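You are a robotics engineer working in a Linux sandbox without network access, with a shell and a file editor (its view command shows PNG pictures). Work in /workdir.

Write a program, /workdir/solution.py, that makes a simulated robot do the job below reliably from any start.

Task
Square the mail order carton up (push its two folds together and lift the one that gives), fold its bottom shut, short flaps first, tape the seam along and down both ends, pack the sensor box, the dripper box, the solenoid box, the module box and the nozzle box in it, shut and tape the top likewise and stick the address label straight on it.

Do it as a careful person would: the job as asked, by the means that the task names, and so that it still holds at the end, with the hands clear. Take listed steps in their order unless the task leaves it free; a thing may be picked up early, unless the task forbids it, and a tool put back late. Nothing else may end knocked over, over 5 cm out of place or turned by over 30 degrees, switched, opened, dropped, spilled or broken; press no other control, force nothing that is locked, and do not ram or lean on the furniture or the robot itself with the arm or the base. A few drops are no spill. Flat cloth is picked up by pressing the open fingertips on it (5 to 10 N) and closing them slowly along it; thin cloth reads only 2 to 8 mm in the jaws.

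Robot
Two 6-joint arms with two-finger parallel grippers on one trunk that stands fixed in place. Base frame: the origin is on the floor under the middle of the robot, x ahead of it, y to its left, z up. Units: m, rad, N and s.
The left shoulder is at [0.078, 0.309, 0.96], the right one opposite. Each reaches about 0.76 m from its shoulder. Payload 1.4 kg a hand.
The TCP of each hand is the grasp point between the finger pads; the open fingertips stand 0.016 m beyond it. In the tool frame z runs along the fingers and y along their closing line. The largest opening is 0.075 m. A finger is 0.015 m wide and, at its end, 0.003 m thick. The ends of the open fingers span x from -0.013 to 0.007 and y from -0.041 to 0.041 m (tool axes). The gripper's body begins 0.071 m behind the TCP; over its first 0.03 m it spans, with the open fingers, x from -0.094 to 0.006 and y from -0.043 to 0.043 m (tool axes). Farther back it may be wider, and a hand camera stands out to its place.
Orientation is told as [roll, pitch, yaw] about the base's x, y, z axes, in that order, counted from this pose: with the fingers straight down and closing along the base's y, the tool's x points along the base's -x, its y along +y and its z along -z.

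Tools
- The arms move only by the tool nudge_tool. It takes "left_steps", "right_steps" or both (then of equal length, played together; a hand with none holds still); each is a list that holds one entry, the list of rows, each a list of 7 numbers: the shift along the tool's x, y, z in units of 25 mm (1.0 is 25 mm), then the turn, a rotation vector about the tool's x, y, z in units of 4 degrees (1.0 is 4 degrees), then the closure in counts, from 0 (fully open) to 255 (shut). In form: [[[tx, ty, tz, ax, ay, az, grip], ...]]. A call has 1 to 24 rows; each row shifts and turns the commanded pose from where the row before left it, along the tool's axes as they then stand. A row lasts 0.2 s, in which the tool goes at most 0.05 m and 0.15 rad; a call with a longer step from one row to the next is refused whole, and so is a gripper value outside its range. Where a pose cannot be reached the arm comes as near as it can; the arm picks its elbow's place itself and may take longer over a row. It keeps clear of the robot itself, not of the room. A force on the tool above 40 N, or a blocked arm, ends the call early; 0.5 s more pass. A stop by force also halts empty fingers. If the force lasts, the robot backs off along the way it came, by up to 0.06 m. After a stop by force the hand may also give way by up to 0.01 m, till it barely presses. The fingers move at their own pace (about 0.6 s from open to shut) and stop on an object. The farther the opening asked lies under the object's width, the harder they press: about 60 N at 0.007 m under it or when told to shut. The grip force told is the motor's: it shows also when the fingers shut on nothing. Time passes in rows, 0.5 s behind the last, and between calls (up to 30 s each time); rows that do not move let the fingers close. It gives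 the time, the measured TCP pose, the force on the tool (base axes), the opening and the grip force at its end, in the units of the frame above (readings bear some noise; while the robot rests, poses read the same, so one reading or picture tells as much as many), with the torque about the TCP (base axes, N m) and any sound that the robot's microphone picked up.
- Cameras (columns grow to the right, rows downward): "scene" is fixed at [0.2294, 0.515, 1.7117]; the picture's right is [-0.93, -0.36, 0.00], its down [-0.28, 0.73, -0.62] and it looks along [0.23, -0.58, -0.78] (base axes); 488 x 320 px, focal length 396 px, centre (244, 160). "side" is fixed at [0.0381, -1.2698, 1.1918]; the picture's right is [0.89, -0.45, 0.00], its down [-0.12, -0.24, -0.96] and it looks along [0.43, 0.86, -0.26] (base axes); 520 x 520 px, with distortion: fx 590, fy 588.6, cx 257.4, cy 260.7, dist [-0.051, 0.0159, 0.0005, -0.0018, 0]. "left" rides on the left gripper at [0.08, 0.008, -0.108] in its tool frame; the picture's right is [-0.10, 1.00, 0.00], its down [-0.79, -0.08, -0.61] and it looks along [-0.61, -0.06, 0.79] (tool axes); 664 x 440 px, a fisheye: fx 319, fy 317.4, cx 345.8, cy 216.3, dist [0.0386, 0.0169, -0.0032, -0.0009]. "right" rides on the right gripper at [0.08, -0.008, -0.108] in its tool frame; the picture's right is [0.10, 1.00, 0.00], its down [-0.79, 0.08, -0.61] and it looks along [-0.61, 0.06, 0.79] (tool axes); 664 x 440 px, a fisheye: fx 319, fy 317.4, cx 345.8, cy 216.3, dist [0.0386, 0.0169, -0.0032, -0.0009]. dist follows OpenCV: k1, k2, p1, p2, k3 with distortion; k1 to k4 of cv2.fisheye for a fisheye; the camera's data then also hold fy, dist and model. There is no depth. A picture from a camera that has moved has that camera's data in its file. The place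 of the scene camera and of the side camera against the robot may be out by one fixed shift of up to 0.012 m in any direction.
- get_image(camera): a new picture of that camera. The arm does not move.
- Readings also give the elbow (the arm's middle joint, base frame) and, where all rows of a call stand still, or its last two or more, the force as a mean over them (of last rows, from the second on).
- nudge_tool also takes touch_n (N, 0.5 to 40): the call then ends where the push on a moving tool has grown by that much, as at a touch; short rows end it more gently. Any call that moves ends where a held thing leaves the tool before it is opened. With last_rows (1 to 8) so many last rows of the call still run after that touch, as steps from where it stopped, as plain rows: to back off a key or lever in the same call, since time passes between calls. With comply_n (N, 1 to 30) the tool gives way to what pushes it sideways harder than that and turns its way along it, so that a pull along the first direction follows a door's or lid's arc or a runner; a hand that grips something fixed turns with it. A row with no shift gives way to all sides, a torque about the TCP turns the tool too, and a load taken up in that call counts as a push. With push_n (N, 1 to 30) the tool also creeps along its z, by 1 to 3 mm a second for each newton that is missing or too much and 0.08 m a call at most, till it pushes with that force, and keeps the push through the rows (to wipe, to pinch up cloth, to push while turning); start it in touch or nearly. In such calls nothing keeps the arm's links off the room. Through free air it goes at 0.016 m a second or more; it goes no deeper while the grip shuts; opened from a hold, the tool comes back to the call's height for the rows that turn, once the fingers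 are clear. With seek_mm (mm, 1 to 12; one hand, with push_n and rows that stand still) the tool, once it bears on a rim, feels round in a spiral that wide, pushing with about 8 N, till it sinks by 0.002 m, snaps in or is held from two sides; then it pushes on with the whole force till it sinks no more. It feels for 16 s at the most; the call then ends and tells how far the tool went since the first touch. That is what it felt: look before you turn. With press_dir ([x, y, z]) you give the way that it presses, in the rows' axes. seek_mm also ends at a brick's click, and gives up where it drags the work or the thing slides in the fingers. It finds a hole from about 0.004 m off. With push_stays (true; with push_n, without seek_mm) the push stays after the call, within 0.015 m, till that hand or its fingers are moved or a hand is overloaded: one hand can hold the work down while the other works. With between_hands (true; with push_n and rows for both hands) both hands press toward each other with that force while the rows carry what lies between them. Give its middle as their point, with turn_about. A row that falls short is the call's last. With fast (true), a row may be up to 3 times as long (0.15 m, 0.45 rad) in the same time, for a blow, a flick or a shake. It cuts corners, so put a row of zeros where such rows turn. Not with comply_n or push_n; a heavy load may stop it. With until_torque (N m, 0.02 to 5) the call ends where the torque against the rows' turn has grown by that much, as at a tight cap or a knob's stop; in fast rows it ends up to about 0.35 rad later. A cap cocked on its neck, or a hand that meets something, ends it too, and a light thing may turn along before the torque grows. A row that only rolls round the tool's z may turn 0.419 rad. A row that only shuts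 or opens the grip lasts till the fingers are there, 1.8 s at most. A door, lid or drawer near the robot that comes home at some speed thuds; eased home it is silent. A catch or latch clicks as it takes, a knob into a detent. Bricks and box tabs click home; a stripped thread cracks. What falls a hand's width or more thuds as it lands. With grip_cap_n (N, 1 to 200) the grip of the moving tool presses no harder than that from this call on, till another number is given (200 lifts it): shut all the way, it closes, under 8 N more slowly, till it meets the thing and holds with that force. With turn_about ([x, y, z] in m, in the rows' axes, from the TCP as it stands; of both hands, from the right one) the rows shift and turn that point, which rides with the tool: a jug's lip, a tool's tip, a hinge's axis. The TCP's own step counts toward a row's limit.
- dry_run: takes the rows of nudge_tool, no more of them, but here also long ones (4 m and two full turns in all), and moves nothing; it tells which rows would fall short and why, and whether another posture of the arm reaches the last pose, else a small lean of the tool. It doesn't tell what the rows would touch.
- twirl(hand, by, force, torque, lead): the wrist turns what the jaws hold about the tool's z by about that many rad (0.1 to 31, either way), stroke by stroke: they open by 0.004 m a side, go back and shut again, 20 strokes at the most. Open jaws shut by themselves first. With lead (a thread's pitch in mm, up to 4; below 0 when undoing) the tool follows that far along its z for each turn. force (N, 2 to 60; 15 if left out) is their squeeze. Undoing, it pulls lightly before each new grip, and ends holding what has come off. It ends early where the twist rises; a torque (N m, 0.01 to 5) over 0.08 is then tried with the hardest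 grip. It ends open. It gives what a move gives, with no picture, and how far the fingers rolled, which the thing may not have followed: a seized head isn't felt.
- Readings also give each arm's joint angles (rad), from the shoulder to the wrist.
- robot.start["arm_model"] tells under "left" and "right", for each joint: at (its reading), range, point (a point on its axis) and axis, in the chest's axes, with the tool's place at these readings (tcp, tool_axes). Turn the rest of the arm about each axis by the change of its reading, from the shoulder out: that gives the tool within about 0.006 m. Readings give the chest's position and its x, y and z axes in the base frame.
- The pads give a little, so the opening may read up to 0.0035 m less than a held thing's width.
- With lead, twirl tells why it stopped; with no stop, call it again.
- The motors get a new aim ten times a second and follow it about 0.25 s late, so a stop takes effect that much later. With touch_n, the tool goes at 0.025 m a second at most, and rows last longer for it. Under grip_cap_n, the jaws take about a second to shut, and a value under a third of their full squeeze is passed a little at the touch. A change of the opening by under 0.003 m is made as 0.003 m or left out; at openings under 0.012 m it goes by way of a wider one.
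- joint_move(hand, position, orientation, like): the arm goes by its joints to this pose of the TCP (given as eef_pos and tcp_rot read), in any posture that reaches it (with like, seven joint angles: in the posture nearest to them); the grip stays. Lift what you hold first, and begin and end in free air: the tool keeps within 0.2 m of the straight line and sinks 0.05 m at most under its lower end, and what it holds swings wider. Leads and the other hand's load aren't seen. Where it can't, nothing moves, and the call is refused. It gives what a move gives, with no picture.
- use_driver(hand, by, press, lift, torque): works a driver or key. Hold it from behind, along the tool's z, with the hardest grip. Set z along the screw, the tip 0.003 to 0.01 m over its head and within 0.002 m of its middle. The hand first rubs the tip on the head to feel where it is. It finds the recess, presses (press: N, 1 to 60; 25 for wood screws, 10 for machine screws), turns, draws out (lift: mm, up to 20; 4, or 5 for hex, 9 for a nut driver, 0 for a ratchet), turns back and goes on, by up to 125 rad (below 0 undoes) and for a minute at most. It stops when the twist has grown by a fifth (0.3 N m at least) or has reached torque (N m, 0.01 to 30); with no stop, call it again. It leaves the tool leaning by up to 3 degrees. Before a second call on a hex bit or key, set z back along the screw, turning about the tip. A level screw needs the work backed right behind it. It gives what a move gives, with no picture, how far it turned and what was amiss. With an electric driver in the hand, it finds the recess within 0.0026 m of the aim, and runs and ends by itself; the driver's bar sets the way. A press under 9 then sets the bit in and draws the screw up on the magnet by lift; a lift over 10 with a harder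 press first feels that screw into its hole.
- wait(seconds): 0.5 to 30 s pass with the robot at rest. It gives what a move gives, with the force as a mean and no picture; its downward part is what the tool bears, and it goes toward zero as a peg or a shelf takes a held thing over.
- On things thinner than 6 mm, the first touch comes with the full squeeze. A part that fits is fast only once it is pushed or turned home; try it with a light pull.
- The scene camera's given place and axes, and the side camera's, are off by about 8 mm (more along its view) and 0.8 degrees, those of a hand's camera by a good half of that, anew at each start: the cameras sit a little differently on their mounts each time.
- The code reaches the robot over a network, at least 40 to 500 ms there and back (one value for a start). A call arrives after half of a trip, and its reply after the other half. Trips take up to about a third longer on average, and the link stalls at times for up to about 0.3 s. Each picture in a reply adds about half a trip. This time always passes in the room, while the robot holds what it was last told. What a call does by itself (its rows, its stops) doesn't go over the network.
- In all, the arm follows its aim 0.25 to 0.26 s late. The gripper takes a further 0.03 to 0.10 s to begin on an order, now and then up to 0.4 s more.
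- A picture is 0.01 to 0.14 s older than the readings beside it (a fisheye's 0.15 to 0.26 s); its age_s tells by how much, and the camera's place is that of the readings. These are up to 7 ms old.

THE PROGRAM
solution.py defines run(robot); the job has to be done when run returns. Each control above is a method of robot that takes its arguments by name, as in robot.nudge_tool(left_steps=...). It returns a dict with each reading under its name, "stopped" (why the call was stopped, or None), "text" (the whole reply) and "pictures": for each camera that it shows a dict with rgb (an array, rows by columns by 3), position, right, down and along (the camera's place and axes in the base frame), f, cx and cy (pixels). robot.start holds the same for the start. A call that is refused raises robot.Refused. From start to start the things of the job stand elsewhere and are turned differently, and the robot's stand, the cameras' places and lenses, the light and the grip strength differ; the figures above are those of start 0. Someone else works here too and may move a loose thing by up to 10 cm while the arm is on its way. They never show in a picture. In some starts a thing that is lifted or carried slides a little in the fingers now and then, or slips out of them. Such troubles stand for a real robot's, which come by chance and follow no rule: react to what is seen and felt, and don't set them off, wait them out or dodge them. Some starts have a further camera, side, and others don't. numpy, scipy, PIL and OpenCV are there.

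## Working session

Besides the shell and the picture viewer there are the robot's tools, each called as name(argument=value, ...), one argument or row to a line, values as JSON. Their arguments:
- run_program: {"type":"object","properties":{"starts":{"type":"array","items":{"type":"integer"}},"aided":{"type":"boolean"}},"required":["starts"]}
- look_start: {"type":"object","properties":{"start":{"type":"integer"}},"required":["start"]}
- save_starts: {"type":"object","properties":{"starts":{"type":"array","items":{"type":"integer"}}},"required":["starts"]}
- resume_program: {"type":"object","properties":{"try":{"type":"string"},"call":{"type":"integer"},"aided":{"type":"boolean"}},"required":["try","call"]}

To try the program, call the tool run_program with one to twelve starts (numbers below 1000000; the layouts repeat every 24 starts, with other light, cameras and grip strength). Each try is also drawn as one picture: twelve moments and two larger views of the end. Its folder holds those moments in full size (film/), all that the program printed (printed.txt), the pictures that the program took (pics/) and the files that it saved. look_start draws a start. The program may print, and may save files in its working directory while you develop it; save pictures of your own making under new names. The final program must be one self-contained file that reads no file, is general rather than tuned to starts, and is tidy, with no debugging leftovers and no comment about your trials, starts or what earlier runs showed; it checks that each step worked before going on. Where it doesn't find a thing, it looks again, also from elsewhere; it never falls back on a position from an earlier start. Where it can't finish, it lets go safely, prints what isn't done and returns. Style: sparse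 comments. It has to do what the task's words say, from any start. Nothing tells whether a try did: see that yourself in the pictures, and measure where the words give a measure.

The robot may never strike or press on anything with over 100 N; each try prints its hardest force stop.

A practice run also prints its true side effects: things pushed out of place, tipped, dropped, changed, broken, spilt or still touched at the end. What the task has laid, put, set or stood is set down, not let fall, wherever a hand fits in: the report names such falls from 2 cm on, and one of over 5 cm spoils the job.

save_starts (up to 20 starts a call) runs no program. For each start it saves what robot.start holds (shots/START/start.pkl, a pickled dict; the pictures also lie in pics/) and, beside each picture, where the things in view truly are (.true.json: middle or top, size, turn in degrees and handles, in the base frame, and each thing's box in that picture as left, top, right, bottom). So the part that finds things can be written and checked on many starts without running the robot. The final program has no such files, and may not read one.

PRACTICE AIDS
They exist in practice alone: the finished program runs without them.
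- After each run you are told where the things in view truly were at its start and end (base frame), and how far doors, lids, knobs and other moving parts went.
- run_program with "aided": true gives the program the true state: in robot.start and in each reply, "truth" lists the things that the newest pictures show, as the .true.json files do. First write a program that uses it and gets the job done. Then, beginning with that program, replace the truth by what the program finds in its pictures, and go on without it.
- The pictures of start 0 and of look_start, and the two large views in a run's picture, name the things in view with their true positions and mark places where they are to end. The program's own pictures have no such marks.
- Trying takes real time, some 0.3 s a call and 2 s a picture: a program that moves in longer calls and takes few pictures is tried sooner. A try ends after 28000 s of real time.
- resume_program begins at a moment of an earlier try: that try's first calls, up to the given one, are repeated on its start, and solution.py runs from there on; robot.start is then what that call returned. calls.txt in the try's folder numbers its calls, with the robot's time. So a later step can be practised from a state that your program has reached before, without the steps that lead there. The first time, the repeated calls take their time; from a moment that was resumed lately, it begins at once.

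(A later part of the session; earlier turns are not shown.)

```bash
cd /workdir && ./mk.sh exp24.py && cat exp24.py && sed -n 560,760p src/job.py
```

```text
def run(robot):
    guarded(Job(Link(robot)))
        x, y, yaw = grid(np.arange(0.34, 0.6, 0.02), np.arange(-0.8, -0.56, 0.02), np.arange(0, 101, 10) * D2R)
        spots = pose(np.c_[x, y, 0 * x + GUN_HIGH], rz(yaw))
        balls = GUN_BALLS[:, :3] @ np.swapaxes(spots[:, :3, :3], 1, 2) + spots[:, None, :3, 3]
        room = (box_distance(balls, self.everything(("gun", "table"))) - GUN_BALLS[:, 3]).min(-1)
        keep = (room > 0.04) & np.all(balls[:, :9, :2].min(1) > [self.edge + 0.09, self.rims[0] + 0.04], 1)
        score = self.rate(self.right, self.gun_ways(spots, TAPING_GRASP), self.everything(("gun", "table")), (), 0.07, False)
        cost = 2 * (1 - np.maximum(score, -1)) + 3 * (score < 0.4) + 10 * np.maximum(0.08 - room, 0)
        cost += 8 * np.maximum(balls[..., 1].max(1) + 0.65, 0) + 8 * np.maximum(self.edge + 0.01 - balls[..., 0].min(1), 0)
        if not keep.any():
            raise Failed("there is no free spot for the tape gun")
        self.move_gun(spots[keep], cost[keep])

    def return_gun(self):
        x, y, twist = grid(np.arange(-2, 3) * 0.012, np.arange(-2, 3) * 0.012, np.arange(-18, 19, 6) * D2R)
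        self.move_gun(self.home @ planar(np.c_[x, y, twist]), 30 * np.hypot(x, y) + 2 * np.abs(twist))
        self.gun_home = bool(np.all(np.array(apart(self.things["gun"][0], self.home)) < [0.04, 24 * D2R]))
        self.park(self.right)

    def seam_frame(self):
        """Frame on the middle of the shut flaps: x along the seam toward the left, z up."""
        M = self.carton.middle
        yaw = wrap(math.atan2(M[1, 1], M[0, 1]) - 2.1, math.pi) + 2.1
        return pose([*M[:2, 3], M[2, 3] + HIGH_LONG + CARD / 2], rz(yaw))

    def rolling(self, S, along, up, tilt):
        """The tool's pose with the gun's roller at this place in the seam's frame."""
        c, s = math.cos(tilt * D2R), math.sin(tilt * D2R)
        A = np.array([[s, -c, 0], [0, 0, 1], [-c, -s, 0]])
        return S @ pose(np.array([along, 0, up]) - A @ ROLLER, A) @ (self.grasp if self.right.holds else TAPING_GRASP)

    def press_top(self, options, gap, partner, cost, force=20, check=False):
        """Sets the left hand down on the shut flaps, at the best of these poses that leaves the right arm room."""
        L, c = self.left, self.carton
        ways = pose(np.outer([0.075, 0.03, 0], EZ)) @ options[:, None]
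        shut = c.folded(c.upper, (0, 2), math.pi / 2)
        score = self.rate(L, ways, self.fixed(), shut.boxes(), gap, False, cost=cost)
        best = np.argsort(cost - score)[:300]
        q = L.solve(options[best])[0]
        room = np.min([self.clearance(L, q, (), (), gap, p) for p in partner], 0)
        k = np.argmax(np.minimum(score[best], room / 0.025) - cost[best])
        print('hold', score[best[k]].round(2), room[k].round(3), q[k])  #dev
        if min(score[best[k]], room[k] / 0.015) < -0.2:
            raise Failed("the left hand can't hold the flaps")
        way = ways[best[k]]
        self.reach(L, way[0], gap)
        self.refine(L, within=0.003)
        if check:
            self.confirm(L)
        L.push = -8 * EZ
        self.follow({L: way[1]}, 0.06, hold=0)
        L.push = -force * EZ
        self.follow({L: way[2]}, 0.04, hold=2)
        self.carton = shut

    def brace(self, partner, force=20):
        """Holds the shut carton down by the left half of its top, clear of these postures of the right arm."""
        S = self.seam_frame()
        heading, lean, spin, along, side = grid(np.arange(-75, 31, 15) * D2R, np.arange(25, 71, 15) * D2R, np.arange(-90, 91, 45) * D2R,
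                                                (-0.06, -0.03, 0, 0.03, 0.06), (-0.05, -0.042))
        options = tip_pose(apply(S, np.c_[along, side, 0 * side]), aimed(self.left.heading(S[:3, 3]) + heading, lean, spin))
        self.press_top(options, 0, partner, 0.3 * lean + 5 * np.abs(along + 0.02), force)

    def lift_off(self, arm, height=0.06):
        arm.push = None
        self.follow({arm: pose(height * EZ) @ arm.goal}, 0.08)

    def roller(self, S):
        return apply(inv(S) @ self.right.T @ inv(self.grasp), ROLLER)

    def roll(self, S, along, up, tilt, push=(0, 0), speed=0.04):
        """Rolls the gun to a place in the seam's frame, pressing by push; tells where the roller has got to."""
        R = self.right
        R.push = S[:3, :3] @ [push[0], 0, push[1]]
        self.follow({R: pose(self.drift * S[:3, 1]) @ self.rolling(S, along, up, tilt)}, speed)
        at = self.roller(S)
        self.drift = np.clip(self.drift - 0.5 * at[1], -0.012, 0.012)
        print('      roll', np.round([along * 1e3, up * 1e3, tilt]), push, '->', (at * 1e3).round(), felt(R) @ S[:3, :3] // 0.5 / 2)  #dev
        return at[0], at[2]

    def start_tape(self, S):
        """Lays the tape up the near end and over the edge, while the left hand holds the flaps down."""
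        R, r, end = self.right, ROLLER_R, LONG / 2 + CARD
        self.reach(R, self.rolling(S, -end - r - 0.035, -0.05, -10), hold=2)
        self.check_gun()
        R.point, self.drift = apply(inv(self.grasp), ROLLER), 0.0
        self.follow({R: self.rolling(S, -end - r - 0.03, -0.05, -10)}, 0.06)
        partner = R.solve(np.array([self.rolling(S, a, r, -10) for a in (-end, -0.08, -0.035)]))[0]
        along, lean, twist, flip = grid((0.02, 0.035, 0.05), np.arange(-30, 61, 10) * D2R, np.arange(-20, 21, 10) * D2R, (1, -1))
        A = rz(twist) @ frame(ry(lean) @ -EZ, y=flip[:, None] * EY)
        self.press_top(S @ tip_pose(np.outer(along, EX), A), 0.075, partner, np.abs(twist) + 0.5 * np.abs(lean - 0.3) + 5 * along, check=True)
        self.refine(R, within=0.003)
        self.heard.clear()
        self.roll(S, -end - r, -0.05, -10)
        self.roll(S, -end - r, -0.05, -10, (7, 0))
        wall, high = self.roll(S, -end - r, -0.026, -10, (7, 0))
        if "rip" not in self.heard:
            self.roll(S, -end - r - 0.04, -0.026, -10)
            self.lift_off(self.left)
            raise Failed("the tape doesn't take")
        self.heard.clear()
        up = -0.026 + 0.6 * max(-0.015 - high, 0)
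        self.roll(S, wall, up, -10, (6.5, 0))
        self.roll(S, wall, up + 0.004, -10)
        self.roll(S, wall, r, -10)
        along = wall + r + 0.006
        while (short := wall + r + 0.004 - self.roll(S, along, r, -10)[0]) > 0 and along < wall + 0.04:
            along += min(short + 0.003, 0.008)
        for along in (along, along + 0.015, -0.04):
            if self.roll(S, along, r, -10, (0, -8))[1] < -0.003:
                raise Failed("the tape gun has slipped off the top")

    def end_tape(self, S):
        """Lays the tape on along the seam and down the far end, and cuts it; tells whether it has stayed whole till then."""
        L, R, r, end = self.left, self.right, ROLLER_R, LONG / 2 + CARD
        self.lift_off(L)
        self.park(L)
        for along, tilt in ((0, -20), (0.042, -34), (0.08, -48)):
            at, top = self.roll(S, along, r, tilt, (1, -8))
        partner = R.solve(np.array([self.rolling(S, *p) for p in ((0.09, r, -48), (end + r, -0.05, -48), (end + r, -0.04, -15))]))[0]
        self.brace(partner)
        while at < end - 0.012 and along < end + 0.02:
            along += min(end - 0.007 - at, 0.016)
            at = self.roll(S, along, r, -48, (1, -7))[0]
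        up = top - r
        while (above := self.roll(S, end + r + 0.001, up, -48)[1] - top + r + 0.018) > 0.003 and up > -0.04:
            up -= min(above, 0.009)
        self.roll(S, end + r, up - 0.002, -48, (-7, 0))
        whole = "snap" not in self.heard
        self.heard.clear()
        for up in np.arange(up - 0.01, -0.06, -0.008):
            if self.roll(S, end + r, up, -48, (-7, -1))[1] < -0.044 or "snap" in self.heard:
                break
        tilt = -48
        while "snap" not in self.heard and tilt < -8:
            tilt += 8
            self.roll(S, end + max(r, 0.025 * math.sin((tilt + 64) * D2R)), -0.046, tilt, (-5, 0))
        for along, up in ((0.03, -0.045), (0.04, 0), (0.02, 0.05)):
            self.roll(S, end + r + along, up, tilt)
        R.push, R.point = None, TIP * EZ
        self.lift_off(L)
        return whole

    def can_tape(self):
        r, end = ROLLER_R, LONG / 2 + CARD
        steps = (-end - r - 0.03, -0.05, -10), (-end, 0.03, -10), (0.08, r, -48), (end + r, -0.05, -48), (end + r, -0.045, -15)
        return self.stands_at(TAPING, 3) and self.right.solve(np.array([self.rolling(self.seam_frame(), *step) for step in steps]))[1].min() > 0.05

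    def tape_shows(self):
        """Looks at both ends of the shut carton; tells whether tape shows on both and all along the seam."""
        S, end = self.seam_frame(), LONG / 2 + CARD
        shots = self.look(S[:3, 3], 0.32)
        self.tag = 'tape ends'  #dev
        for arm in self.arms:
            target = apply(S, [arm.side * end, 0, -0.02])
            self.view_along(arm, target, -arm.side * S[:3, 0], (0.18, 0.24, 0.3), (20, 30, 40, 50, 60), "looking at the tape")
        shots += self.shoot(*self.arms, "scene")
        patches = [((side * end,), -down - np.arange(3) * 0.003, side * EX) for side in (-1, 1) for down in (0.009, 0.018, 0.027)]
        patches += [(around(along, 0.006, 0.003), (0,), EZ) for along in np.linspace(-0.108, 0.108, 10)]
        contrasts = [max(tape_contrast(shot, S, *patch) for shot in shots) for patch in patches]
        print('tape contrasts', np.round(contrasts, 2))  #dev
        return min(contrasts[:6]) > 0.055 and min(contrasts[6:]) > 0.15

    def tape(self):
        self.park(self.left)
        self.take_gun(self.things["gun"][0], TAPING_GRASP)
        self.see_carton()
        S = self.seam_frame()
        self.start_tape(S)
        self.aid_note('mid tape')  #dev
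        whole = self.end_tape(S)
        self.strips += 1
        self.park(self.left)
        self.put_gun(self.gun_spot)
        self.carton = self.carton.but(taped=self.taped + 1)
        try:
            self.see_carton()
            self.tag = 'tape top'  #dev
            if not (self.tape_shows() and whole) and self.strips < 3:
                raise Failed("the tape doesn't show all along the seam and down both ends")
        except Failed:
            self.carton = self.carton.but(taped=self.taped - 1)
            raise
        self.strips, self.long_flaps_shut = 0, False

    def box_grasps(self, name):
        """Tool poses in a box's frame that take it from above, and what each costs."""
        half = self.things[name][1]
        turns = np.arange(4) if half[0] < 0.033 else np.array([0, 2])
        tilt, turn, along = grid(np.arange(-55, 56, 5) * D2R, turns, (-0.022, -0.011, 0, 0.011, 0.022))
        spot = np.c_[along, 0 * along, 0 * along + max(0.023 - half[2], half[2] - 0.014)]
        G = pose(np.zeros(3), rz(turn * math.pi / 2)) @ pose(spot, aimed(0, tilt))
        keep = np.abs(along) < half[turn.astype(int) % 2] - 0.007
        return G[keep], (0.2 * np.abs(tilt) + 15 * np.abs(along) + 0.5 * (turn % 2))[keep]

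    def box_balls(self, name, grasp):
        half = self.things[name][1]
        size = 0.7 * half[2]
        centres = grid((-1, 0, 1), (-1, 1), (-1, 1)).T * (half - 0.8 * size)
        return np.c_[apply(inv(grasp), centres), np.full(len(centres), size)]

    def rate_grasps(self, arm, name, T, carton=None):
```

run_program(
  starts=[138,139,140,141,142,143,145,150,154,155,157,159],
)

```text
start 138: the program ran to its end; ended at 934 s after 479 calls; force stops 0; side effects: none; picture: runs/107_start138/film.png
truly, at the start (base frame, m): mail order carton middle [0.47, -0.139, 0.742], turned -77.0 degrees; sensor box middle [0.545, 0.096, 0.76], turned 113.0 degrees; mail order carton inside top [0.427, -0.15, 0.828], turned -77.0 degrees; dripper box middle [0.435, 0.074, 0.757], turned -86.0 degrees; solenoid box middle [0.42, 0.277, 0.76], turned -65.0 degrees; module box middle [0.389, 0.173, 0.756], turned -164.0 degrees; nozzle box middle [0.558, 0.22, 0.755], turned 19.0 degrees; address label middle [0.684, 0.198, 0.815], turned -114.0 degrees; mail order carton left bottom flap middle [0.375, -0.126, 0.749], turned to 0.0 degrees (shut 90.0, open 0.0); mail order carton front bottom flap middle [0.379, -0.161, 0.742], turned to 0.0 degrees (shut 90.0, open 0.0); mail order carton left wall middle [0.462, -0.105, 0.749], turned to 2.0 degrees (shut 90.0, open 0.0); mail order carton left top flap middle [0.55, -0.085, 0.749], turned to 0.0 degrees (shut 90.0, open 0.0); mail order carton front top flap middle [0.562, -0.118, 0.742], turned to 0.0 degrees (shut 90.0, open 0.0); mail order carton back bottom flap middle [0.418, -0.326, 0.752], turned to 0.0 degrees (shut 90.0, open 0.0); mail order carton back wall middle [0.509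, -0.305, 0.752], turned to 178.0 degrees (shut 90.0, open 0.0); mail order carton right bottom flap middle [0.43, -0.359, 0.745], turned to -0.0 degrees (shut 90.0, open 0.0)
truly, at the end (base frame, m): mail order carton middle [0.432, -0.228, 0.746], turned -55.0 degrees; sensor box middle [0.545, 0.096, 0.76], turned 113.0 degrees; mail order carton inside top [0.398, -0.256, 0.833], turned -55.0 degrees; dripper box middle [0.521, 0.358, 0.757], turned 35.0 degrees; solenoid box middle [0.42, 0.277, 0.76], turned -65.0 degrees; module box middle [0.47, 0.436, 0.756], turned -133.0 degrees; nozzle box middle [0.339, 0.428, 0.755], turned -4.0 degrees; address label middle [0.684, 0.198, 0.815], turned -114.0 degrees; mail order carton back bottom flap middle [0.454, -0.421, 0.75], turned to 0.0 degrees (shut 90.0, open 0.0); mail order carton front bottom flap middle [0.356, -0.282, 0.746], turned to 0.0 degrees (shut 90.0, open 0.0); mail order carton right bottom flap middle [0.477, -0.447, 0.742], turned to 0.0 degrees (shut 90.0, open 0.0); mail order carton left bottom flap middle [0.339, -0.251, 0.754], turned to 0.3 degrees (shut 90.0, open 0.0); mail order carton back wall middle [0.531, -0.367, 0.75], turned to 178.0 degrees (shut 90.0, open 0.0); mail order carton left wall middle [0.412, -0.199, 0.754], turned to 2.0 degrees (shut 90.0, open 0.0); mail order carton right wall middle [0.551, -0.396, 0.742], turned to 2.0 degrees (shut 90.0, open 0.0); red tape gun middle [0.614, -0.488, 0.774], turned 29.0 degrees
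truly, parts that move: mail order carton left bottom flap turns from 90 (shut) to 0 (open) degrees: 0 at the start, 0 to 0.4 on the way, 0.3 at the end; mail order carton front bottom flap turns from 90 (shut) to 0 (open) degrees: 0 at the start, 0 to 0 on the way, 0 at the end; mail order carton left wall turns from 90 (shut) to 0 (open) degrees: 2 at the start, 2 to 2 on the way, 2 at the end; mail order carton left top flap turns from 90 (shut) to 0 (open) degrees: 0 at the start, 0 to 0 on the way, 0 at the end; mail order carton front top flap turns from 90 (shut) to 0 (open) degrees: 0 at the start, 0 to 0 on the way, 0 at the end; mail order carton back bottom flap turns from 90 (shut) to 0 (open) degrees: 0 at the start, 0 to 0 on the way, 0 at the end; mail order carton back wall turns from 90 (shut) to 0 (open) degrees: 178 at the start, 178 to 178 on the way, 178 at the end; mail order carton right bottom flap turns from 90 (shut) to 0 (open) degrees: -0 at the start, -0 to -0 on the way, 0 at the end

start 139: the program ran to its end; ended at 1883 s after 1043 calls; force stops 0; side effects: none; picture: runs/107_start139/film.png
truly, at the start (base frame, m): mail order carton middle [0.413, -0.217, 0.742], turned -93.0 degrees; sensor box middle [0.492, 0.099, 0.76], turned 93.0 degrees; mail order carton inside top [0.368, -0.215, 0.828], turned -93.0 degrees; dripper box middle [0.392, 0.008, 0.757], turned -41.0 degrees; solenoid box middle [0.289, 0.132, 0.76], turned 84.0 degrees; module box middle [0.296, 0.054, 0.756], turned -22.0 degrees; nozzle box middle [0.405, 0.176, 0.755], turned -32.0 degrees; address label middle [0.605, 0.045, 0.815], turned -90.0 degrees; mail order carton left bottom flap middle [0.325, -0.178, 0.749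], turned to 0.0 degrees (shut 90.0, open 0.0); mail order carton front bottom flap middle [0.319, -0.212, 0.742], turned to 0.0 degrees (shut 90.0, open 0.0); mail order carton left wall middle [0.415, -0.182, 0.749], turned to 2.0 degrees (shut 90.0, open 0.0); mail order carton back bottom flap middle [0.31, -0.382, 0.752], turned to 0.0 degrees (shut 90.0, open 0.0); mail order carton back wall middle [0.404, -0.387, 0.752], turned to 178.0 degrees (shut 90.0, open 0.0); mail order carton right bottom flap middle [0.313, -0.417, 0.745], turned to -0.0 degrees (shut 90.0, open 0.0); mail order carton left top flap middle [0.504, -0.187, 0.749], turned to 0.0 degrees (shut 90.0, open 0.0); mail order carton front top flap middle [0.507, -0.222, 0.742], turned to 0.0 degrees (shut 90.0, open 0.0)
truly, at the end (base frame, m): mail order carton middle [0.52, -0.069, 0.792], turned -22.0 degrees; sensor box middle [0.539, -0.208, 0.767], turned -23.0 degrees; mail order carton inside top [0.487, -0.149, 0.748], turned -22.0 degrees; dripper box middle [0.544, -0.206, 0.805], turned -22.0 degrees; solenoid box middle [0.574, -0.143, 0.799], turned 155.0 degrees; module box middle [0.583, -0.149, 0.763], turned -23.0 degrees; nozzle box middle [0.505, -0.119, 0.76], turned -20.0 degrees; address label middle [0.479, -0.184, 0.845], turned -112.0 degrees
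truly, parts that move: mail order carton left bottom flap turns from 90 (shut) to 0 (open) degrees: 0 at the start, 0 to 151.3 on the way, 89.7 at the end; mail order carton front bottom flap turns from 90 (shut) to 0 (open) degrees: 0 at the start, -0.6 to 90.3 on the way, 90 at the end; mail order carton left wall turns from 90 (shut) to 0 (open) degrees: 2 at the start, 2 to 135 on the way, 90.7 at the end; mail order carton back bottom flap turns from 90 (shut) to 0 (open) degrees: 0 at the start, -2.5 to 90.3 on the way, 90 at the end; mail order carton back wall turns from 90 (shut) to 0 (open) degrees: 178 at the start, 45 to 178 on the way, 89.3 at the end; mail order carton right bottom flap turns from 90 (shut) to 0 (open) degrees: -0 at the start, -0 to 147.2 on the way, 89.7 at the end; mail order carton left top flap turns from 90 (shut) to 0 (open) degrees: 0 at the start, 0 to 157.6 on the way, 94.5 at the end; mail order carton front top flap turns from 90 (shut) to 0 (open) degrees: 0 at the start, -0.7 to 90.3 on the way, 90.2 at the end

start 140: the program ran to its end; ended at 1271 s after 699 calls; force stops 0; side effects: none; picture: runs/107_start140/film.png
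truly, at the start (base frame, m): mail order carton middle [0.485, -0.218, 0.742], turned -89.0 degrees; sensor box middle [0.668, 0.179, 0.76], turned -156.0 degrees; mail order carton inside top [0.441, -0.219, 0.828], turned -89.0 degrees; dripper box middle [0.503, -0.02, 0.757], turned -173.0 degrees; solenoid box middle [0.513, 0.19, 0.76], turned 114.0 degrees; module box middle [0.615, 0.036, 0.756], turned -59.0 degrees; nozzle box middle [0.468, 0.082, 0.755], turned -12.0 degrees; address label middle [0.737, 0.06, 0.815], turned -94.0 degrees; mail order carton left bottom flap middle [0.394, -0.185, 0.749], turned to 0.0 degrees (shut 90.0, open 0.0); mail order carton front bottom flap middle [0.391, -0.22, 0.742], turned to 0.0 degrees (shut 90.0, open 0.0); mail order carton left wall middle [0.484, -0.182, 0.749], turned to 2.0 degrees (shut 90.0, open 0.0); mail order carton back bottom flap middle [0.396, -0.39, 0.752], turned to 0.0 degrees (shut 90.0, open 0.0); mail order carton right bottom flap middle [0.4, -0.425, 0.745], turned to -0.0 degrees (shut 90.0, open 0.0); mail order carton left top flap middle [0.574, -0.18, 0.749], turned to 0.0 degrees (shut 90.0, open 0.0); mail order carton back wall middle [0.489, -0.387, 0.752], turned to 178.0 degrees (shut 90.0, open 0.0); mail order carton front top flap middle [0.579, -0.215, 0.742], turned to 0.0 degrees (shut 90.0, open 0.0)
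truly, at the end (base frame, m): mail order carton middle [0.523, -0.189, 0.876], turned 0.0 degrees; sensor box middle [0.528, 0.344, 0.76], turned -175.0 degrees; mail order carton inside top [0.522, -0.102, 0.921], turned 0.0 degrees; dripper box middle [0.601, 0.249, 0.757], turned -157.0 degrees; solenoid box middle [0.513, 0.19, 0.76], turned 114.0 degrees; module box middle [0.402, 0.23, 0.756], turned -12.0 degrees; nozzle box middle [0.396, 0.345, 0.755], turned -20.0 degrees; address label middle [0.737, 0.06, 0.815], turned -94.0 degrees
truly, parts that move: mail order carton left bottom flap turns from 90 (shut) to 0 (open) degrees: 0 at the start, -1.3 to 150.6 on the way, 90 at the end; mail order carton front bottom flap turns from 90 (shut) to 0 (open) degrees: 0 at the start, -1.2 to 90.3 on the way, 90.1 at the end; mail order carton left wall turns from 90 (shut) to 0 (open) degrees: 2 at the start, 2 to 135 on the way, 89.9 at the end; mail order carton back bottom flap turns from 90 (shut) to 0 (open) degrees: 0 at the start, -2.6 to 90.3 on the way, 90.2 at the end; mail order carton right bottom flap turns from 90 (shut) to 0 (open) degrees: -0 at the start, -0 to 135.1 on the way, 89.9 at the end; mail order carton left top flap turns from 90 (shut) to 0 (open) degrees: 0 at the start, 0 to 0 on the way, 0 at the end; mail order carton back wall turns from 90 (shut) to 0 (open) degrees: 178 at the start, 45 to 178 on the way, 90.1 at the end; mail order carton front top flap turns from 90 (shut) to 0 (open) degrees: 0 at the start, -0.5 to 1.6 on the way, 0 at the end

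start 141: the program ran to its end; ended at 1674 s after 786 calls; force stops 1, the hardest at 49 N; side effects: order solenoid is still touched; picture: runs/107_start141/film.png
truly, at the start (base frame, m): mail order carton middle [0.505, -0.225, 0.742], turned -82.0 degrees; sensor box middle [0.581, -0.017, 0.76], turned 136.0 degrees; mail order carton inside top [0.461, -0.231, 0.828], turned -82.0 degrees; dripper box middle [0.478, 0.028, 0.757], turned -122.0 degrees; solenoid box middle [0.408, 0.195, 0.76], turned 45.0 degrees; module box middle [0.386, -0.059, 0.756], turned 149.0 degrees; nozzle box middle [0.574, 0.182, 0.755], turned 130.0 degrees; address label middle [0.698, 0.026, 0.815], turned -89.0 degrees; mail order carton left bottom flap middle [0.411, -0.203, 0.749], turned to 0.0 degrees (shut 90.0, open 0.0); mail order carton front bottom flap middle [0.412, -0.238, 0.742], turned to 0.0 degrees (shut 90.0, open 0.0); mail order carton left wall middle [0.5, -0.19, 0.749], turned to 2.0 degrees (shut 90.0, open 0.0); mail order carton back bottom flap middle [0.436, -0.407, 0.752], turned to 0.0 degrees (shut 90.0, open 0.0); mail order carton left top flap middle [0.589, -0.177, 0.749], turned to 0.0 degrees (shut 90.0, open 0.0); mail order carton right bottom flap middle [0.445, -0.441, 0.745], turned to -0.0 degrees (shut 90.0, open 0.0); mail order carton front top flap middle [0.598, -0.212, 0.742], turned to 0.0 degrees (shut 90.0, open 0.0); mail order carton back wall middle [0.529, -0.393, 0.752], turned to 178.0 degrees (shut 90.0, open 0.0)
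truly, at the end (base frame, m): mail order carton middle [0.347, 0.473, 0.792], turned 3.0 degrees; sensor box middle [0.417, 0.364, 0.767], turned -170.0 degrees; mail order carton inside top [0.351, 0.387, 0.748], turned 3.0 degrees; dripper box middle [0.416, 0.363, 0.805], turned 16.0 degrees; solenoid box middle [0.264, 0.426, 0.965], turned 34.0 degrees; module box middle [0.427, 0.438, 0.763], turned -169.0 degrees; nozzle box middle [0.354, 0.425, 0.759], turned 179.0 degrees; address label middle [0.698, 0.026, 0.815], turned -89.0 degrees; mail order carton front top flap middle [0.347, 0.474, 0.886], turned to -1.4 degrees (shut 90.0, open 0.0); mail order carton left top flap middle [0.246, 0.382, 0.88], turned to 19.5 degrees (shut 90.0, open 0.0); mail order carton back top flap middle [0.361, 0.3, 0.886], turned to -0.4 degrees (shut 90.0, open 0.0); mail order carton left wall middle [0.232, 0.381, 0.792], turned to 88.0 degrees (shut 90.0, open 0.0); mail order carton right top flap middle [0.476, 0.392, 0.882], turned to -0.2 degrees (shut 90.0, open 0.0); mail order carton left bottom flap middle [0.275, 0.385, 0.746], turned to 90.0 degrees (shut 90.0, open 0.0); mail order carton front bottom flap middle [0.349, 0.43, 0.742], turned to 90.0 degrees (shut 90.0, open 0.0); mail order carton back wall middle [0.361, 0.3, 0.792], turned to 92.0 degrees (shut 90.0, open 0.0)
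truly, parts that move: mail order carton left bottom flap turns from 90 (shut) to 0 (open) degrees: 0 at the start, -0.1 to 147.7 on the way, 90 at the end; mail order carton front bottom flap turns from 90 (shut) to 0 (open) degrees: 0 at the start, -1.8 to 90.3 on the way, 90 at the end; mail order carton left wall turns from 90 (shut) to 0 (open) degrees: 2 at the start, 2 to 135 on the way, 88 at the end; mail order carton back bottom flap turns from 90 (shut) to 0 (open) degrees: 0 at the start, -3.6 to 90.3 on the way, 90.2 at the end; mail order carton left top flap turns from 90 (shut) to 0 (open) degrees: 0 at the start, 0 to 53.1 on the way, 19.5 at the end; mail order carton right bottom flap turns from 90 (shut) to 0 (open) degrees: -0 at the start, -0 to 144.1 on the way, 90 at the end; mail order carton front top flap turns from 90 (shut) to 0 (open) degrees: 0 at the start, -2.5 to 2.5 on the way, -1.4 at the end; mail order carton back wall turns from 90 (shut) to 0 (open) degrees: 178 at the start, 45 to 178 on the way, 92 at the end

start 142: the program ran to its end; ended at 1719 s after 956 calls; force stops 0; side effects: none; picture: runs/107_start142/film.png
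truly, at the start (base frame, m): mail order carton middle [0.497, -0.266, 0.742], turned -83.0 degrees; sensor box middle [0.388, 0.049, 0.76], turned -180.0 degrees; mail order carton inside top [0.452, -0.272, 0.828], turned -83.0 degrees; dripper box middle [0.478, 0.036, 0.757], turned 78.0 degrees; solenoid box middle [0.473, 0.162, 0.76], turned 76.0 degrees; module box middle [0.538, -0.092, 0.756], turned -154.0 degrees; nozzle box middle [0.407, -0.071, 0.755], turned 1.0 degrees; address label middle [0.705, -0.073, 0.815], turned -68.0 degrees; mail order carton left bottom flap middle [0.403, -0.243, 0.749], turned to 0.0 degrees (shut 90.0, open 0.0); mail order carton front bottom flap middle [0.404, -0.278, 0.742], turned to 0.0 degrees (shut 90.0, open 0.0); mail order carton back bottom flap middle [0.425, -0.447, 0.752], turned to 0.0 degrees (shut 90.0, open 0.0); mail order carton left wall middle [0.492, -0.231, 0.749], turned to 2.0 degrees (shut 90.0, open 0.0); mail order carton right bottom flap middle [0.433, -0.481, 0.745], turned to -0.0 degrees (shut 90.0, open 0.0); mail order carton back wall middle [0.518, -0.435, 0.752], turned to 178.0 degrees (shut 90.0, open 0.0); mail order carton right wall middle [0.523, -0.47, 0.745], turned to 2.0 degrees (shut 90.0, open 0.0); mail order carton left top flap middle [0.581, -0.22, 0.749], turned to 0.0 degrees (shut 90.0, open 0.0)
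truly, at the end (base frame, m): mail order carton middle [0.523, -0.152, 0.792], turned -32.0 degrees; sensor box middle [0.517, -0.285, 0.767], turned 146.0 degrees; mail order carton inside top [0.476, -0.225, 0.748], turned -32.0 degrees; dripper box middle [0.518, -0.289, 0.805], turned -33.0 degrees; solenoid box middle [0.564, -0.242, 0.799], turned 146.0 degrees; module box middle [0.569, -0.246, 0.763], turned 147.0 degrees; nozzle box middle [0.496, -0.195, 0.758], turned -35.0 degrees; address label middle [0.462, -0.264, 0.845], turned -122.0 degrees; mail order carton back wall middle [0.43, -0.298, 0.792], turned to 90.1 degrees (shut 90.0, open 0.0); mail order carton back top flap middle [0.453, -0.262, 0.843], turned to 90.2 degrees (shut 90.0, open 0.0); mail order carton left top flap middle [0.41, -0.183, 0.837], turned to 92.4 degrees (shut 90.0, open 0.0); mail order carton back bottom flap middle [0.453, -0.262, 0.742], turned to 90.0 degrees (shut 90.0, open 0.0); mail order carton right top flap middle [0.543, -0.267, 0.839], turned to 89.9 degrees (shut 90.0, open 0.0); mail order carton left wall middle [0.373, -0.16, 0.792], turned to 89.9 degrees (shut 90.0, open 0.0); mail order carton front top flap middle [0.5, -0.188, 0.843], turned to 90.2 degrees (shut 90.0, open 0.0); mail order carton left bottom flap middle [0.41, -0.183, 0.745], turned to 89.7 degrees (shut 90.0, open 0.0)
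truly, parts that move: mail order carton left bottom flap turns from 90 (shut) to 0 (open) degrees: 0 at the start, 0 to 149 on the way, 89.7 at the end; mail order carton front bottom flap turns from 90 (shut) to 0 (open) degrees: 0 at the start, -2.9 to 90.3 on the way, 90 at the end; mail order carton back bottom flap turns from 90 (shut) to 0 (open) degrees: 0 at the start, -2.5 to 90.3 on the way, 90 at the end; mail order carton left wall turns from 90 (shut) to 0 (open) degrees: 2 at the start, 2 to 93.1 on the way, 89.9 at the end; mail order carton right bottom flap turns from 90 (shut) to 0 (open) degrees: -0 at the start, -0 to 142.7 on the way, 89.7 at the end; mail order carton back wall turns from 90 (shut) to 0 (open) degrees: 178 at the start, 45 to 178 on the way, 90.1 at the end; mail order carton right wall turns from 90 (shut) to 0 (open) degrees: 2 at the start, 2 to 135 on the way, 89.9 at the end; mail order carton left top flap turns from 90 (shut) to 0 (open) degrees: 0 at the start, 0 to 154.4 on the way, 92.4 at the end

start 143: the program ran to its end; ended at 1869 s after 969 calls; force stops 0; side effects: none; picture: runs/107_start143/film.png
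truly, at the start (base frame, m): mail order carton middle [0.37, -0.184, 0.742], turned -72.0 degrees; sensor box middle [0.532, -0.014, 0.76], turned -76.0 degrees; mail order carton inside top [0.327, -0.198, 0.828], turned -72.0 degrees; dripper box middle [0.436, 0.042, 0.757], turned -114.0 degrees; solenoid box middle [0.335, 0.169, 0.76], turned 33.0 degrees; module box middle [0.323, 0.05, 0.756], turned 47.0 degrees; nozzle box middle [0.51, 0.172, 0.755], turned 47.0 degrees; address label middle [0.646, 0.041, 0.815], turned -58.0 degrees; mail order carton left bottom flap middle [0.273, -0.179, 0.749], turned to 0.0 degrees (shut 90.0, open 0.0); mail order carton front bottom flap middle [0.28, -0.213, 0.742], turned to 0.0 degrees (shut 90.0, open 0.0); mail order carton left wall middle [0.359, -0.151, 0.749], turned to 2.0 degrees (shut 90.0, open 0.0); mail order carton back bottom flap middle [0.333, -0.375, 0.752], turned to 0.0 degrees (shut 90.0, open 0.0); mail order carton back wall middle [0.422, -0.346, 0.752], turned to 178.0 degrees (shut 90.0, open 0.0); mail order carton left top flap middle [0.444, -0.123, 0.749], turned to 0.0 degrees (shut 90.0, open 0.0); mail order carton front top flap middle [0.459, -0.156, 0.742], turned to 0.0 degrees (shut 90.0, open 0.0); mail order carton right bottom flap middle [0.347, -0.407, 0.745], turned to -0.0 degrees (shut 90.0, open 0.0)
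truly, at the end (base frame, m): mail order carton middle [0.503, -0.116, 0.792], turned -24.0 degrees; sensor box middle [0.519, -0.252, 0.767], turned -23.0 degrees; mail order carton inside top [0.468, -0.195, 0.748], turned -24.0 degrees; dripper box middle [0.526, -0.257, 0.805], turned -23.0 degrees; solenoid box middle [0.555, -0.197, 0.799], turned -25.0 degrees; module box middle [0.562, -0.202, 0.763], turned 157.0 degrees; nozzle box middle [0.487, -0.168, 0.758], turned -24.0 degrees; address label middle [0.461, -0.236, 0.846], turned -114.0 degrees; mail order carton back wall middle [0.433, -0.275, 0.792], turned to 90.1 degrees (shut 90.0, open 0.0); mail order carton back top flap middle [0.451, -0.236, 0.843], turned to 90.1 degrees (shut 90.0, open 0.0); red tape gun middle [0.465, -0.564, 0.769], turned 27.0 degrees; mail order carton left top flap middle [0.396, -0.164, 0.832], turned to 98.9 degrees (shut 90.0, open 0.0); mail order carton back bottom flap middle [0.451, -0.236, 0.742], turned to 90.0 degrees (shut 90.0, open 0.0); mail order carton left wall middle [0.357, -0.147, 0.792], turned to 89.9 degrees (shut 90.0, open 0.0); mail order carton front top flap middle [0.486, -0.156, 0.843], turned to 90.2 degrees (shut 90.0, open 0.0); mail order carton left bottom flap middle [0.396, -0.164, 0.745], turned to 89.7 degrees (shut 90.0, open 0.0)
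truly, parts that move: mail order carton left bottom flap turns from 90 (shut) to 0 (open) degrees: 0 at the start, -0.4 to 150.8 on the way, 89.7 at the end; mail order carton front bottom flap turns from 90 (shut) to 0 (open) degrees: 0 at the start, -2 to 90.3 on the way, 90 at the end; mail order carton left wall turns from 90 (shut) to 0 (open) degrees: 2 at the start, 2 to 135 on the way, 89.9 at the end; mail order carton back bottom flap turns from 90 (shut) to 0 (open) degrees: 0 at the start, -2.5 to 90.3 on the way, 90 at the end; mail order carton back wall turns from 90 (shut) to 0 (open) degrees: 178 at the start, 45 to 178 on the way, 90.1 at the end; mail order carton left top flap turns from 90 (shut) to 0 (open) degrees: 0 at the start, 0 to 164.5 on the way, 98.9 at the end; mail order carton front top flap turns from 90 (shut) to 0 (open) degrees: 0 at the start, -0.1 to 90.3 on the way, 90.2 at the end; mail order carton right bottom flap turns from 90 (shut) to 0 (open) degrees: -0 at the start, -0 to 141.6 on the way, 89.7 at the end

start 145: the program ran to its end; ended at 1921 s after 970 calls; force stops 0; side effects: none; picture: runs/107_start145/film.png
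truly, at the start (base frame, m): mail order carton middle [0.48, -0.203, 0.742], turned -85.0 degrees; sensor box middle [0.508, 0.08, 0.76], turned 154.0 degrees; mail order carton inside top [0.435, -0.207, 0.828], turned -85.0 degrees; dripper box middle [0.369, 0.018, 0.757], turned 35.0 degrees; solenoid box middle [0.466, -0.02, 0.76], turned -9.0 degrees; module box middle [0.463, 0.249, 0.756], turned 141.0 degrees; nozzle box middle [0.623, 0.074, 0.755], turned 87.0 degrees; address label middle [0.678, -0.041, 0.815], turned -84.0 degrees; mail order carton left bottom flap middle [0.387, -0.175, 0.749], turned to 0.0 degrees (shut 90.0, open 0.0); mail order carton front bottom flap middle [0.386, -0.211, 0.742], turned to 0.0 degrees (shut 90.0, open 0.0); mail order carton left wall middle [0.477, -0.168, 0.749], turned to 2.0 degrees (shut 90.0, open 0.0); mail order carton back bottom flap middle [0.4, -0.38, 0.752], turned to 0.0 degrees (shut 90.0, open 0.0); mail order carton left top flap middle [0.567, -0.161, 0.749], turned to 0.0 degrees (shut 90.0, open 0.0); mail order carton right bottom flap middle [0.406, -0.415, 0.745], turned to -0.0 degrees (shut 90.0, open 0.0); mail order carton back wall middle [0.493, -0.373, 0.752], turned to 178.0 degrees (shut 90.0, open 0.0); mail order carton front top flap middle [0.573, -0.196, 0.742], turned to 0.0 degrees (shut 90.0, open 0.0)
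truly, at the end (base frame, m): mail order carton middle [0.535, -0.124, 0.792], turned -23.0 degrees; sensor box middle [0.553, -0.261, 0.767], turned 156.0 degrees; mail order carton inside top [0.501, -0.204, 0.748], turned -23.0 degrees; dripper box middle [0.552, -0.259, 0.805], turned 157.0 degrees; solenoid box middle [0.587, -0.202, 0.799], turned -23.0 degrees; module box middle [0.597, -0.209, 0.763], turned 157.0 degrees; nozzle box middle [0.52, -0.175, 0.758], turned -24.0 degrees; address label middle [0.497, -0.24, 0.846], turned -113.0 degrees; red tape gun middle [0.501, -0.627, 0.769], turned 10.0 degrees; mail order carton back wall middle [0.467, -0.284, 0.792], turned to 90.1 degrees (shut 90.0, open 0.0); mail order carton back top flap middle [0.484, -0.244, 0.843], turned to 90.1 degrees (shut 90.0, open 0.0)
truly, parts that move: mail order carton left bottom flap turns from 90 (shut) to 0 (open) degrees: 0 at the start, -8.3 to 151 on the way, 89.7 at the end; mail order carton front bottom flap turns from 90 (shut) to 0 (open) degrees: 0 at the start, -1.4 to 90.3 on the way, 90 at the end; mail order carton left wall turns from 90 (shut) to 0 (open) degrees: 2 at the start, 2 to 94.9 on the way, 89.9 at the end; mail order carton back bottom flap turns from 90 (shut) to 0 (open) degrees: 0 at the start, -2.5 to 90.3 on the way, 90 at the end; mail order carton left top flap turns from 90 (shut) to 0 (open) degrees: 0 at the start, -0.2 to 154.2 on the way, 92.6 at the end; mail order carton right bottom flap turns from 90 (shut) to 0 (open) degrees: -0 at the start, -0 to 143.3 on the way, 89.7 at the end; mail order carton back wall turns from 90 (shut) to 0 (open) degrees: 178 at the start, 45 to 178 on the way, 90.1 at the end; mail order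 carton front top flap turns from 90 (shut) to 0 (open) degrees: 0 at the start, -0.9 to 90.3 on the way, 90.2 at the end

start 150: the program ran to its end; ended at 2013 s after 971 calls; force stops 0; side effects: none; picture: runs/107_start150/film.png
truly, at the start (base frame, m): mail order carton middle [0.461, -0.129, 0.742], turned -59.0 degrees; sensor box middle [0.58, 0.258, 0.76], turned 21.0 degrees; mail order carton inside top [0.423, -0.151, 0.828], turned -59.0 degrees; dripper box middle [0.492, 0.107, 0.757], turned -104.0 degrees; solenoid box middle [0.452, 0.204, 0.76], turned 73.0 degrees; module box middle [0.399, 0.083, 0.756], turned -86.0 degrees; nozzle box middle [0.454, 0.322, 0.755], turned 147.0 degrees; address label middle [0.686, 0.12, 0.815], turned -107.0 degrees; mail order carton left bottom flap middle [0.366, -0.144, 0.749], turned to 0.0 degrees (shut 90.0, open 0.0); mail order carton front bottom flap middle [0.381, -0.177, 0.742], turned to 0.0 degrees (shut 90.0, open 0.0); mail order carton left wall middle [0.443, -0.099, 0.749], turned to 2.0 degrees (shut 90.0, open 0.0); mail order carton left top flap middle [0.521, -0.053, 0.749], turned to 0.0 degrees (shut 90.0, open 0.0); mail order carton front top flap middle [0.542, -0.081, 0.742], turned to 0.0 degrees (shut 90.0, open 0.0); mail order carton back bottom flap middle [0.467, -0.323, 0.752], turned to 0.0 degrees (shut 90.0, open 0.0); mail order carton back wall middle [0.548, -0.275, 0.752], turned to 178.0 degrees (shut 90.0, open 0.0); mail order carton right bottom flap middle [0.488, -0.351, 0.745], turned to -0.0 degrees (shut 90.0, open 0.0)
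truly, at the end (base frame, m): mail order carton middle [0.514, -0.067, 0.792], turned -24.0 degrees; sensor box middle [0.529, -0.204, 0.767], turned -23.0 degrees; mail order carton inside top [0.479, -0.147, 0.748], turned -24.0 degrees; dripper box middle [0.537, -0.205, 0.805], turned 157.0 degrees; solenoid box middle [0.569, -0.149, 0.799], turned 156.0 degrees; module box middle [0.574, -0.151, 0.763], turned -24.0 degrees; nozzle box middle [0.494, -0.118, 0.758], turned 157.0 degrees; address label middle [0.472, -0.183, 0.845], turned -113.0 degrees; mail order carton back wall middle [0.444, -0.227, 0.792], turned to 90.1 degrees (shut 90.0, open 0.0); mail order carton back top flap middle [0.462, -0.187, 0.843], turned to 90.2 degrees (shut 90.0, open 0.0); mail order carton left top flap middle [0.407, -0.116, 0.837], turned to 93.3 degrees (shut 90.0, open 0.0); red tape gun middle [0.583, -0.51, 0.769], turned 26.0 degrees; mail order carton back bottom flap middle [0.462, -0.187, 0.742], turned to 90.0 degrees (shut 90.0, open 0.0); mail order carton left wall middle [0.367, -0.098, 0.792], turned to 89.9 degrees (shut 90.0, open 0.0); mail order carton left bottom flap middle [0.407, -0.116, 0.745], turned to 89.7 degrees (shut 90.0, open 0.0); mail order carton front top flap middle [0.496, -0.107, 0.843], turned to 90.2 degrees (shut 90.0, open 0.0)
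truly, parts that move: mail order carton left bottom flap turns from 90 (shut) to 0 (open) degrees: 0 at the start, 0 to 150.5 on the way, 89.7 at the end; mail order carton front bottom flap turns from 90 (shut) to 0 (open) degrees: 0 at the start, -2 to 90.3 on the way, 90 at the end; mail order carton left wall turns from 90 (shut) to 0 (open) degrees: 2 at the start, 2 to 135 on the way, 89.9 at the end; mail order carton left top flap turns from 90 (shut) to 0 (open) degrees: 0 at the start, -0.2 to 156.1 on the way, 93.3 at the end; mail order carton front top flap turns from 90 (shut) to 0 (open) degrees: 0 at the start, -0.9 to 90.3 on the way, 90.2 at the end; mail order carton back bottom flap turns from 90 (shut) to 0 (open) degrees: 0 at the start, -2.5 to 90.3 on the way, 90 at the end; mail order carton back wall turns from 90 (shut) to 0 (open) degrees: 178 at the start, 45 to 178 on the way, 90.1 at the end; mail order carton right bottom flap turns from 90 (shut) to 0 (open) degrees: -0 at the start, -0 to 135.3 on the way, 89.7 at the end

start 154: the program ran to its end; ended at 1847 s after 899 calls; force stops 0; side effects: none; picture: runs/107_start154/film.png
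truly, at the start (base frame, m): mail order carton middle [0.526, -0.219, 0.742], turned -82.0 degrees; sensor box middle [0.499, 0.104, 0.76], turned 153.0 degrees; mail order carton inside top [0.481, -0.225, 0.828], turned -82.0 degrees; dripper box middle [0.456, -0.008, 0.757], turned -29.0 degrees; solenoid box middle [0.35, 0.16, 0.76], turned -77.0 degrees; module box middle [0.475, 0.235, 0.756], turned -54.0 degrees; nozzle box middle [0.35, 0.066, 0.755], turned -151.0 degrees; address label middle [0.614, 0.084, 0.815], turned -100.0 degrees; mail order carton left bottom flap middle [0.431, -0.197, 0.749], turned to 0.0 degrees (shut 90.0, open 0.0); mail order carton front bottom flap middle [0.433, -0.233, 0.742], turned to 0.0 degrees (shut 90.0, open 0.0); mail order carton left wall middle [0.52, -0.184, 0.749], turned to 2.0 degrees (shut 90.0, open 0.0); mail order carton back bottom flap middle [0.457, -0.401, 0.752], turned to 0.0 degrees (shut 90.0, open 0.0); mail order carton right bottom flap middle [0.466, -0.435, 0.745], turned to -0.0 degrees (shut 90.0, open 0.0); mail order carton left top flap middle [0.609, -0.171, 0.749], turned to 0.0 degrees (shut 90.0, open 0.0); mail order carton back wall middle [0.55, -0.387, 0.752], turned to 178.0 degrees (shut 90.0, open 0.0); mail order carton front top flap middle [0.618, -0.205, 0.742], turned to 0.0 degrees (shut 90.0, open 0.0)
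truly, at the end (base frame, m): mail order carton middle [0.532, -0.068, 0.792], turned -29.0 degrees; sensor box middle [0.536, -0.203, 0.767], turned 149.0 degrees; mail order carton inside top [0.491, -0.144, 0.748], turned -29.0 degrees; dripper box middle [0.537, -0.204, 0.805], turned -31.0 degrees; solenoid box middle [0.574, -0.149, 0.799], turned -31.0 degrees; module box middle [0.583, -0.158, 0.763], turned -33.0 degrees; nozzle box middle [0.51, -0.119, 0.758], turned -30.0 degrees; address label middle [0.481, -0.177, 0.845], turned -118.0 degrees; mail order carton back wall middle [0.446, -0.219, 0.792], turned to 88.9 degrees (shut 90.0, open 0.0); red tape gun middle [0.474, -0.646, 0.769], turned 22.0 degrees; mail order carton back top flap middle [0.467, -0.181, 0.843], turned to 90.2 degrees (shut 90.0, open 0.0); mail order carton left top flap middle [0.419, -0.106, 0.834], turned to 97.1 degrees (shut 90.0, open 0.0); mail order carton back bottom flap middle [0.467, -0.181, 0.742], turned to 90.0 degrees (shut 90.0, open 0.0); mail order carton right top flap middle [0.558, -0.181, 0.839], turned to 90.0 degrees (shut 90.0, open 0.0); mail order carton left wall middle [0.382, -0.085, 0.792], turned to 91.1 degrees (shut 90.0, open 0.0); mail order carton front top flap middle [0.512, -0.106, 0.843], turned to 90.3 degrees (shut 90.0, open 0.0)
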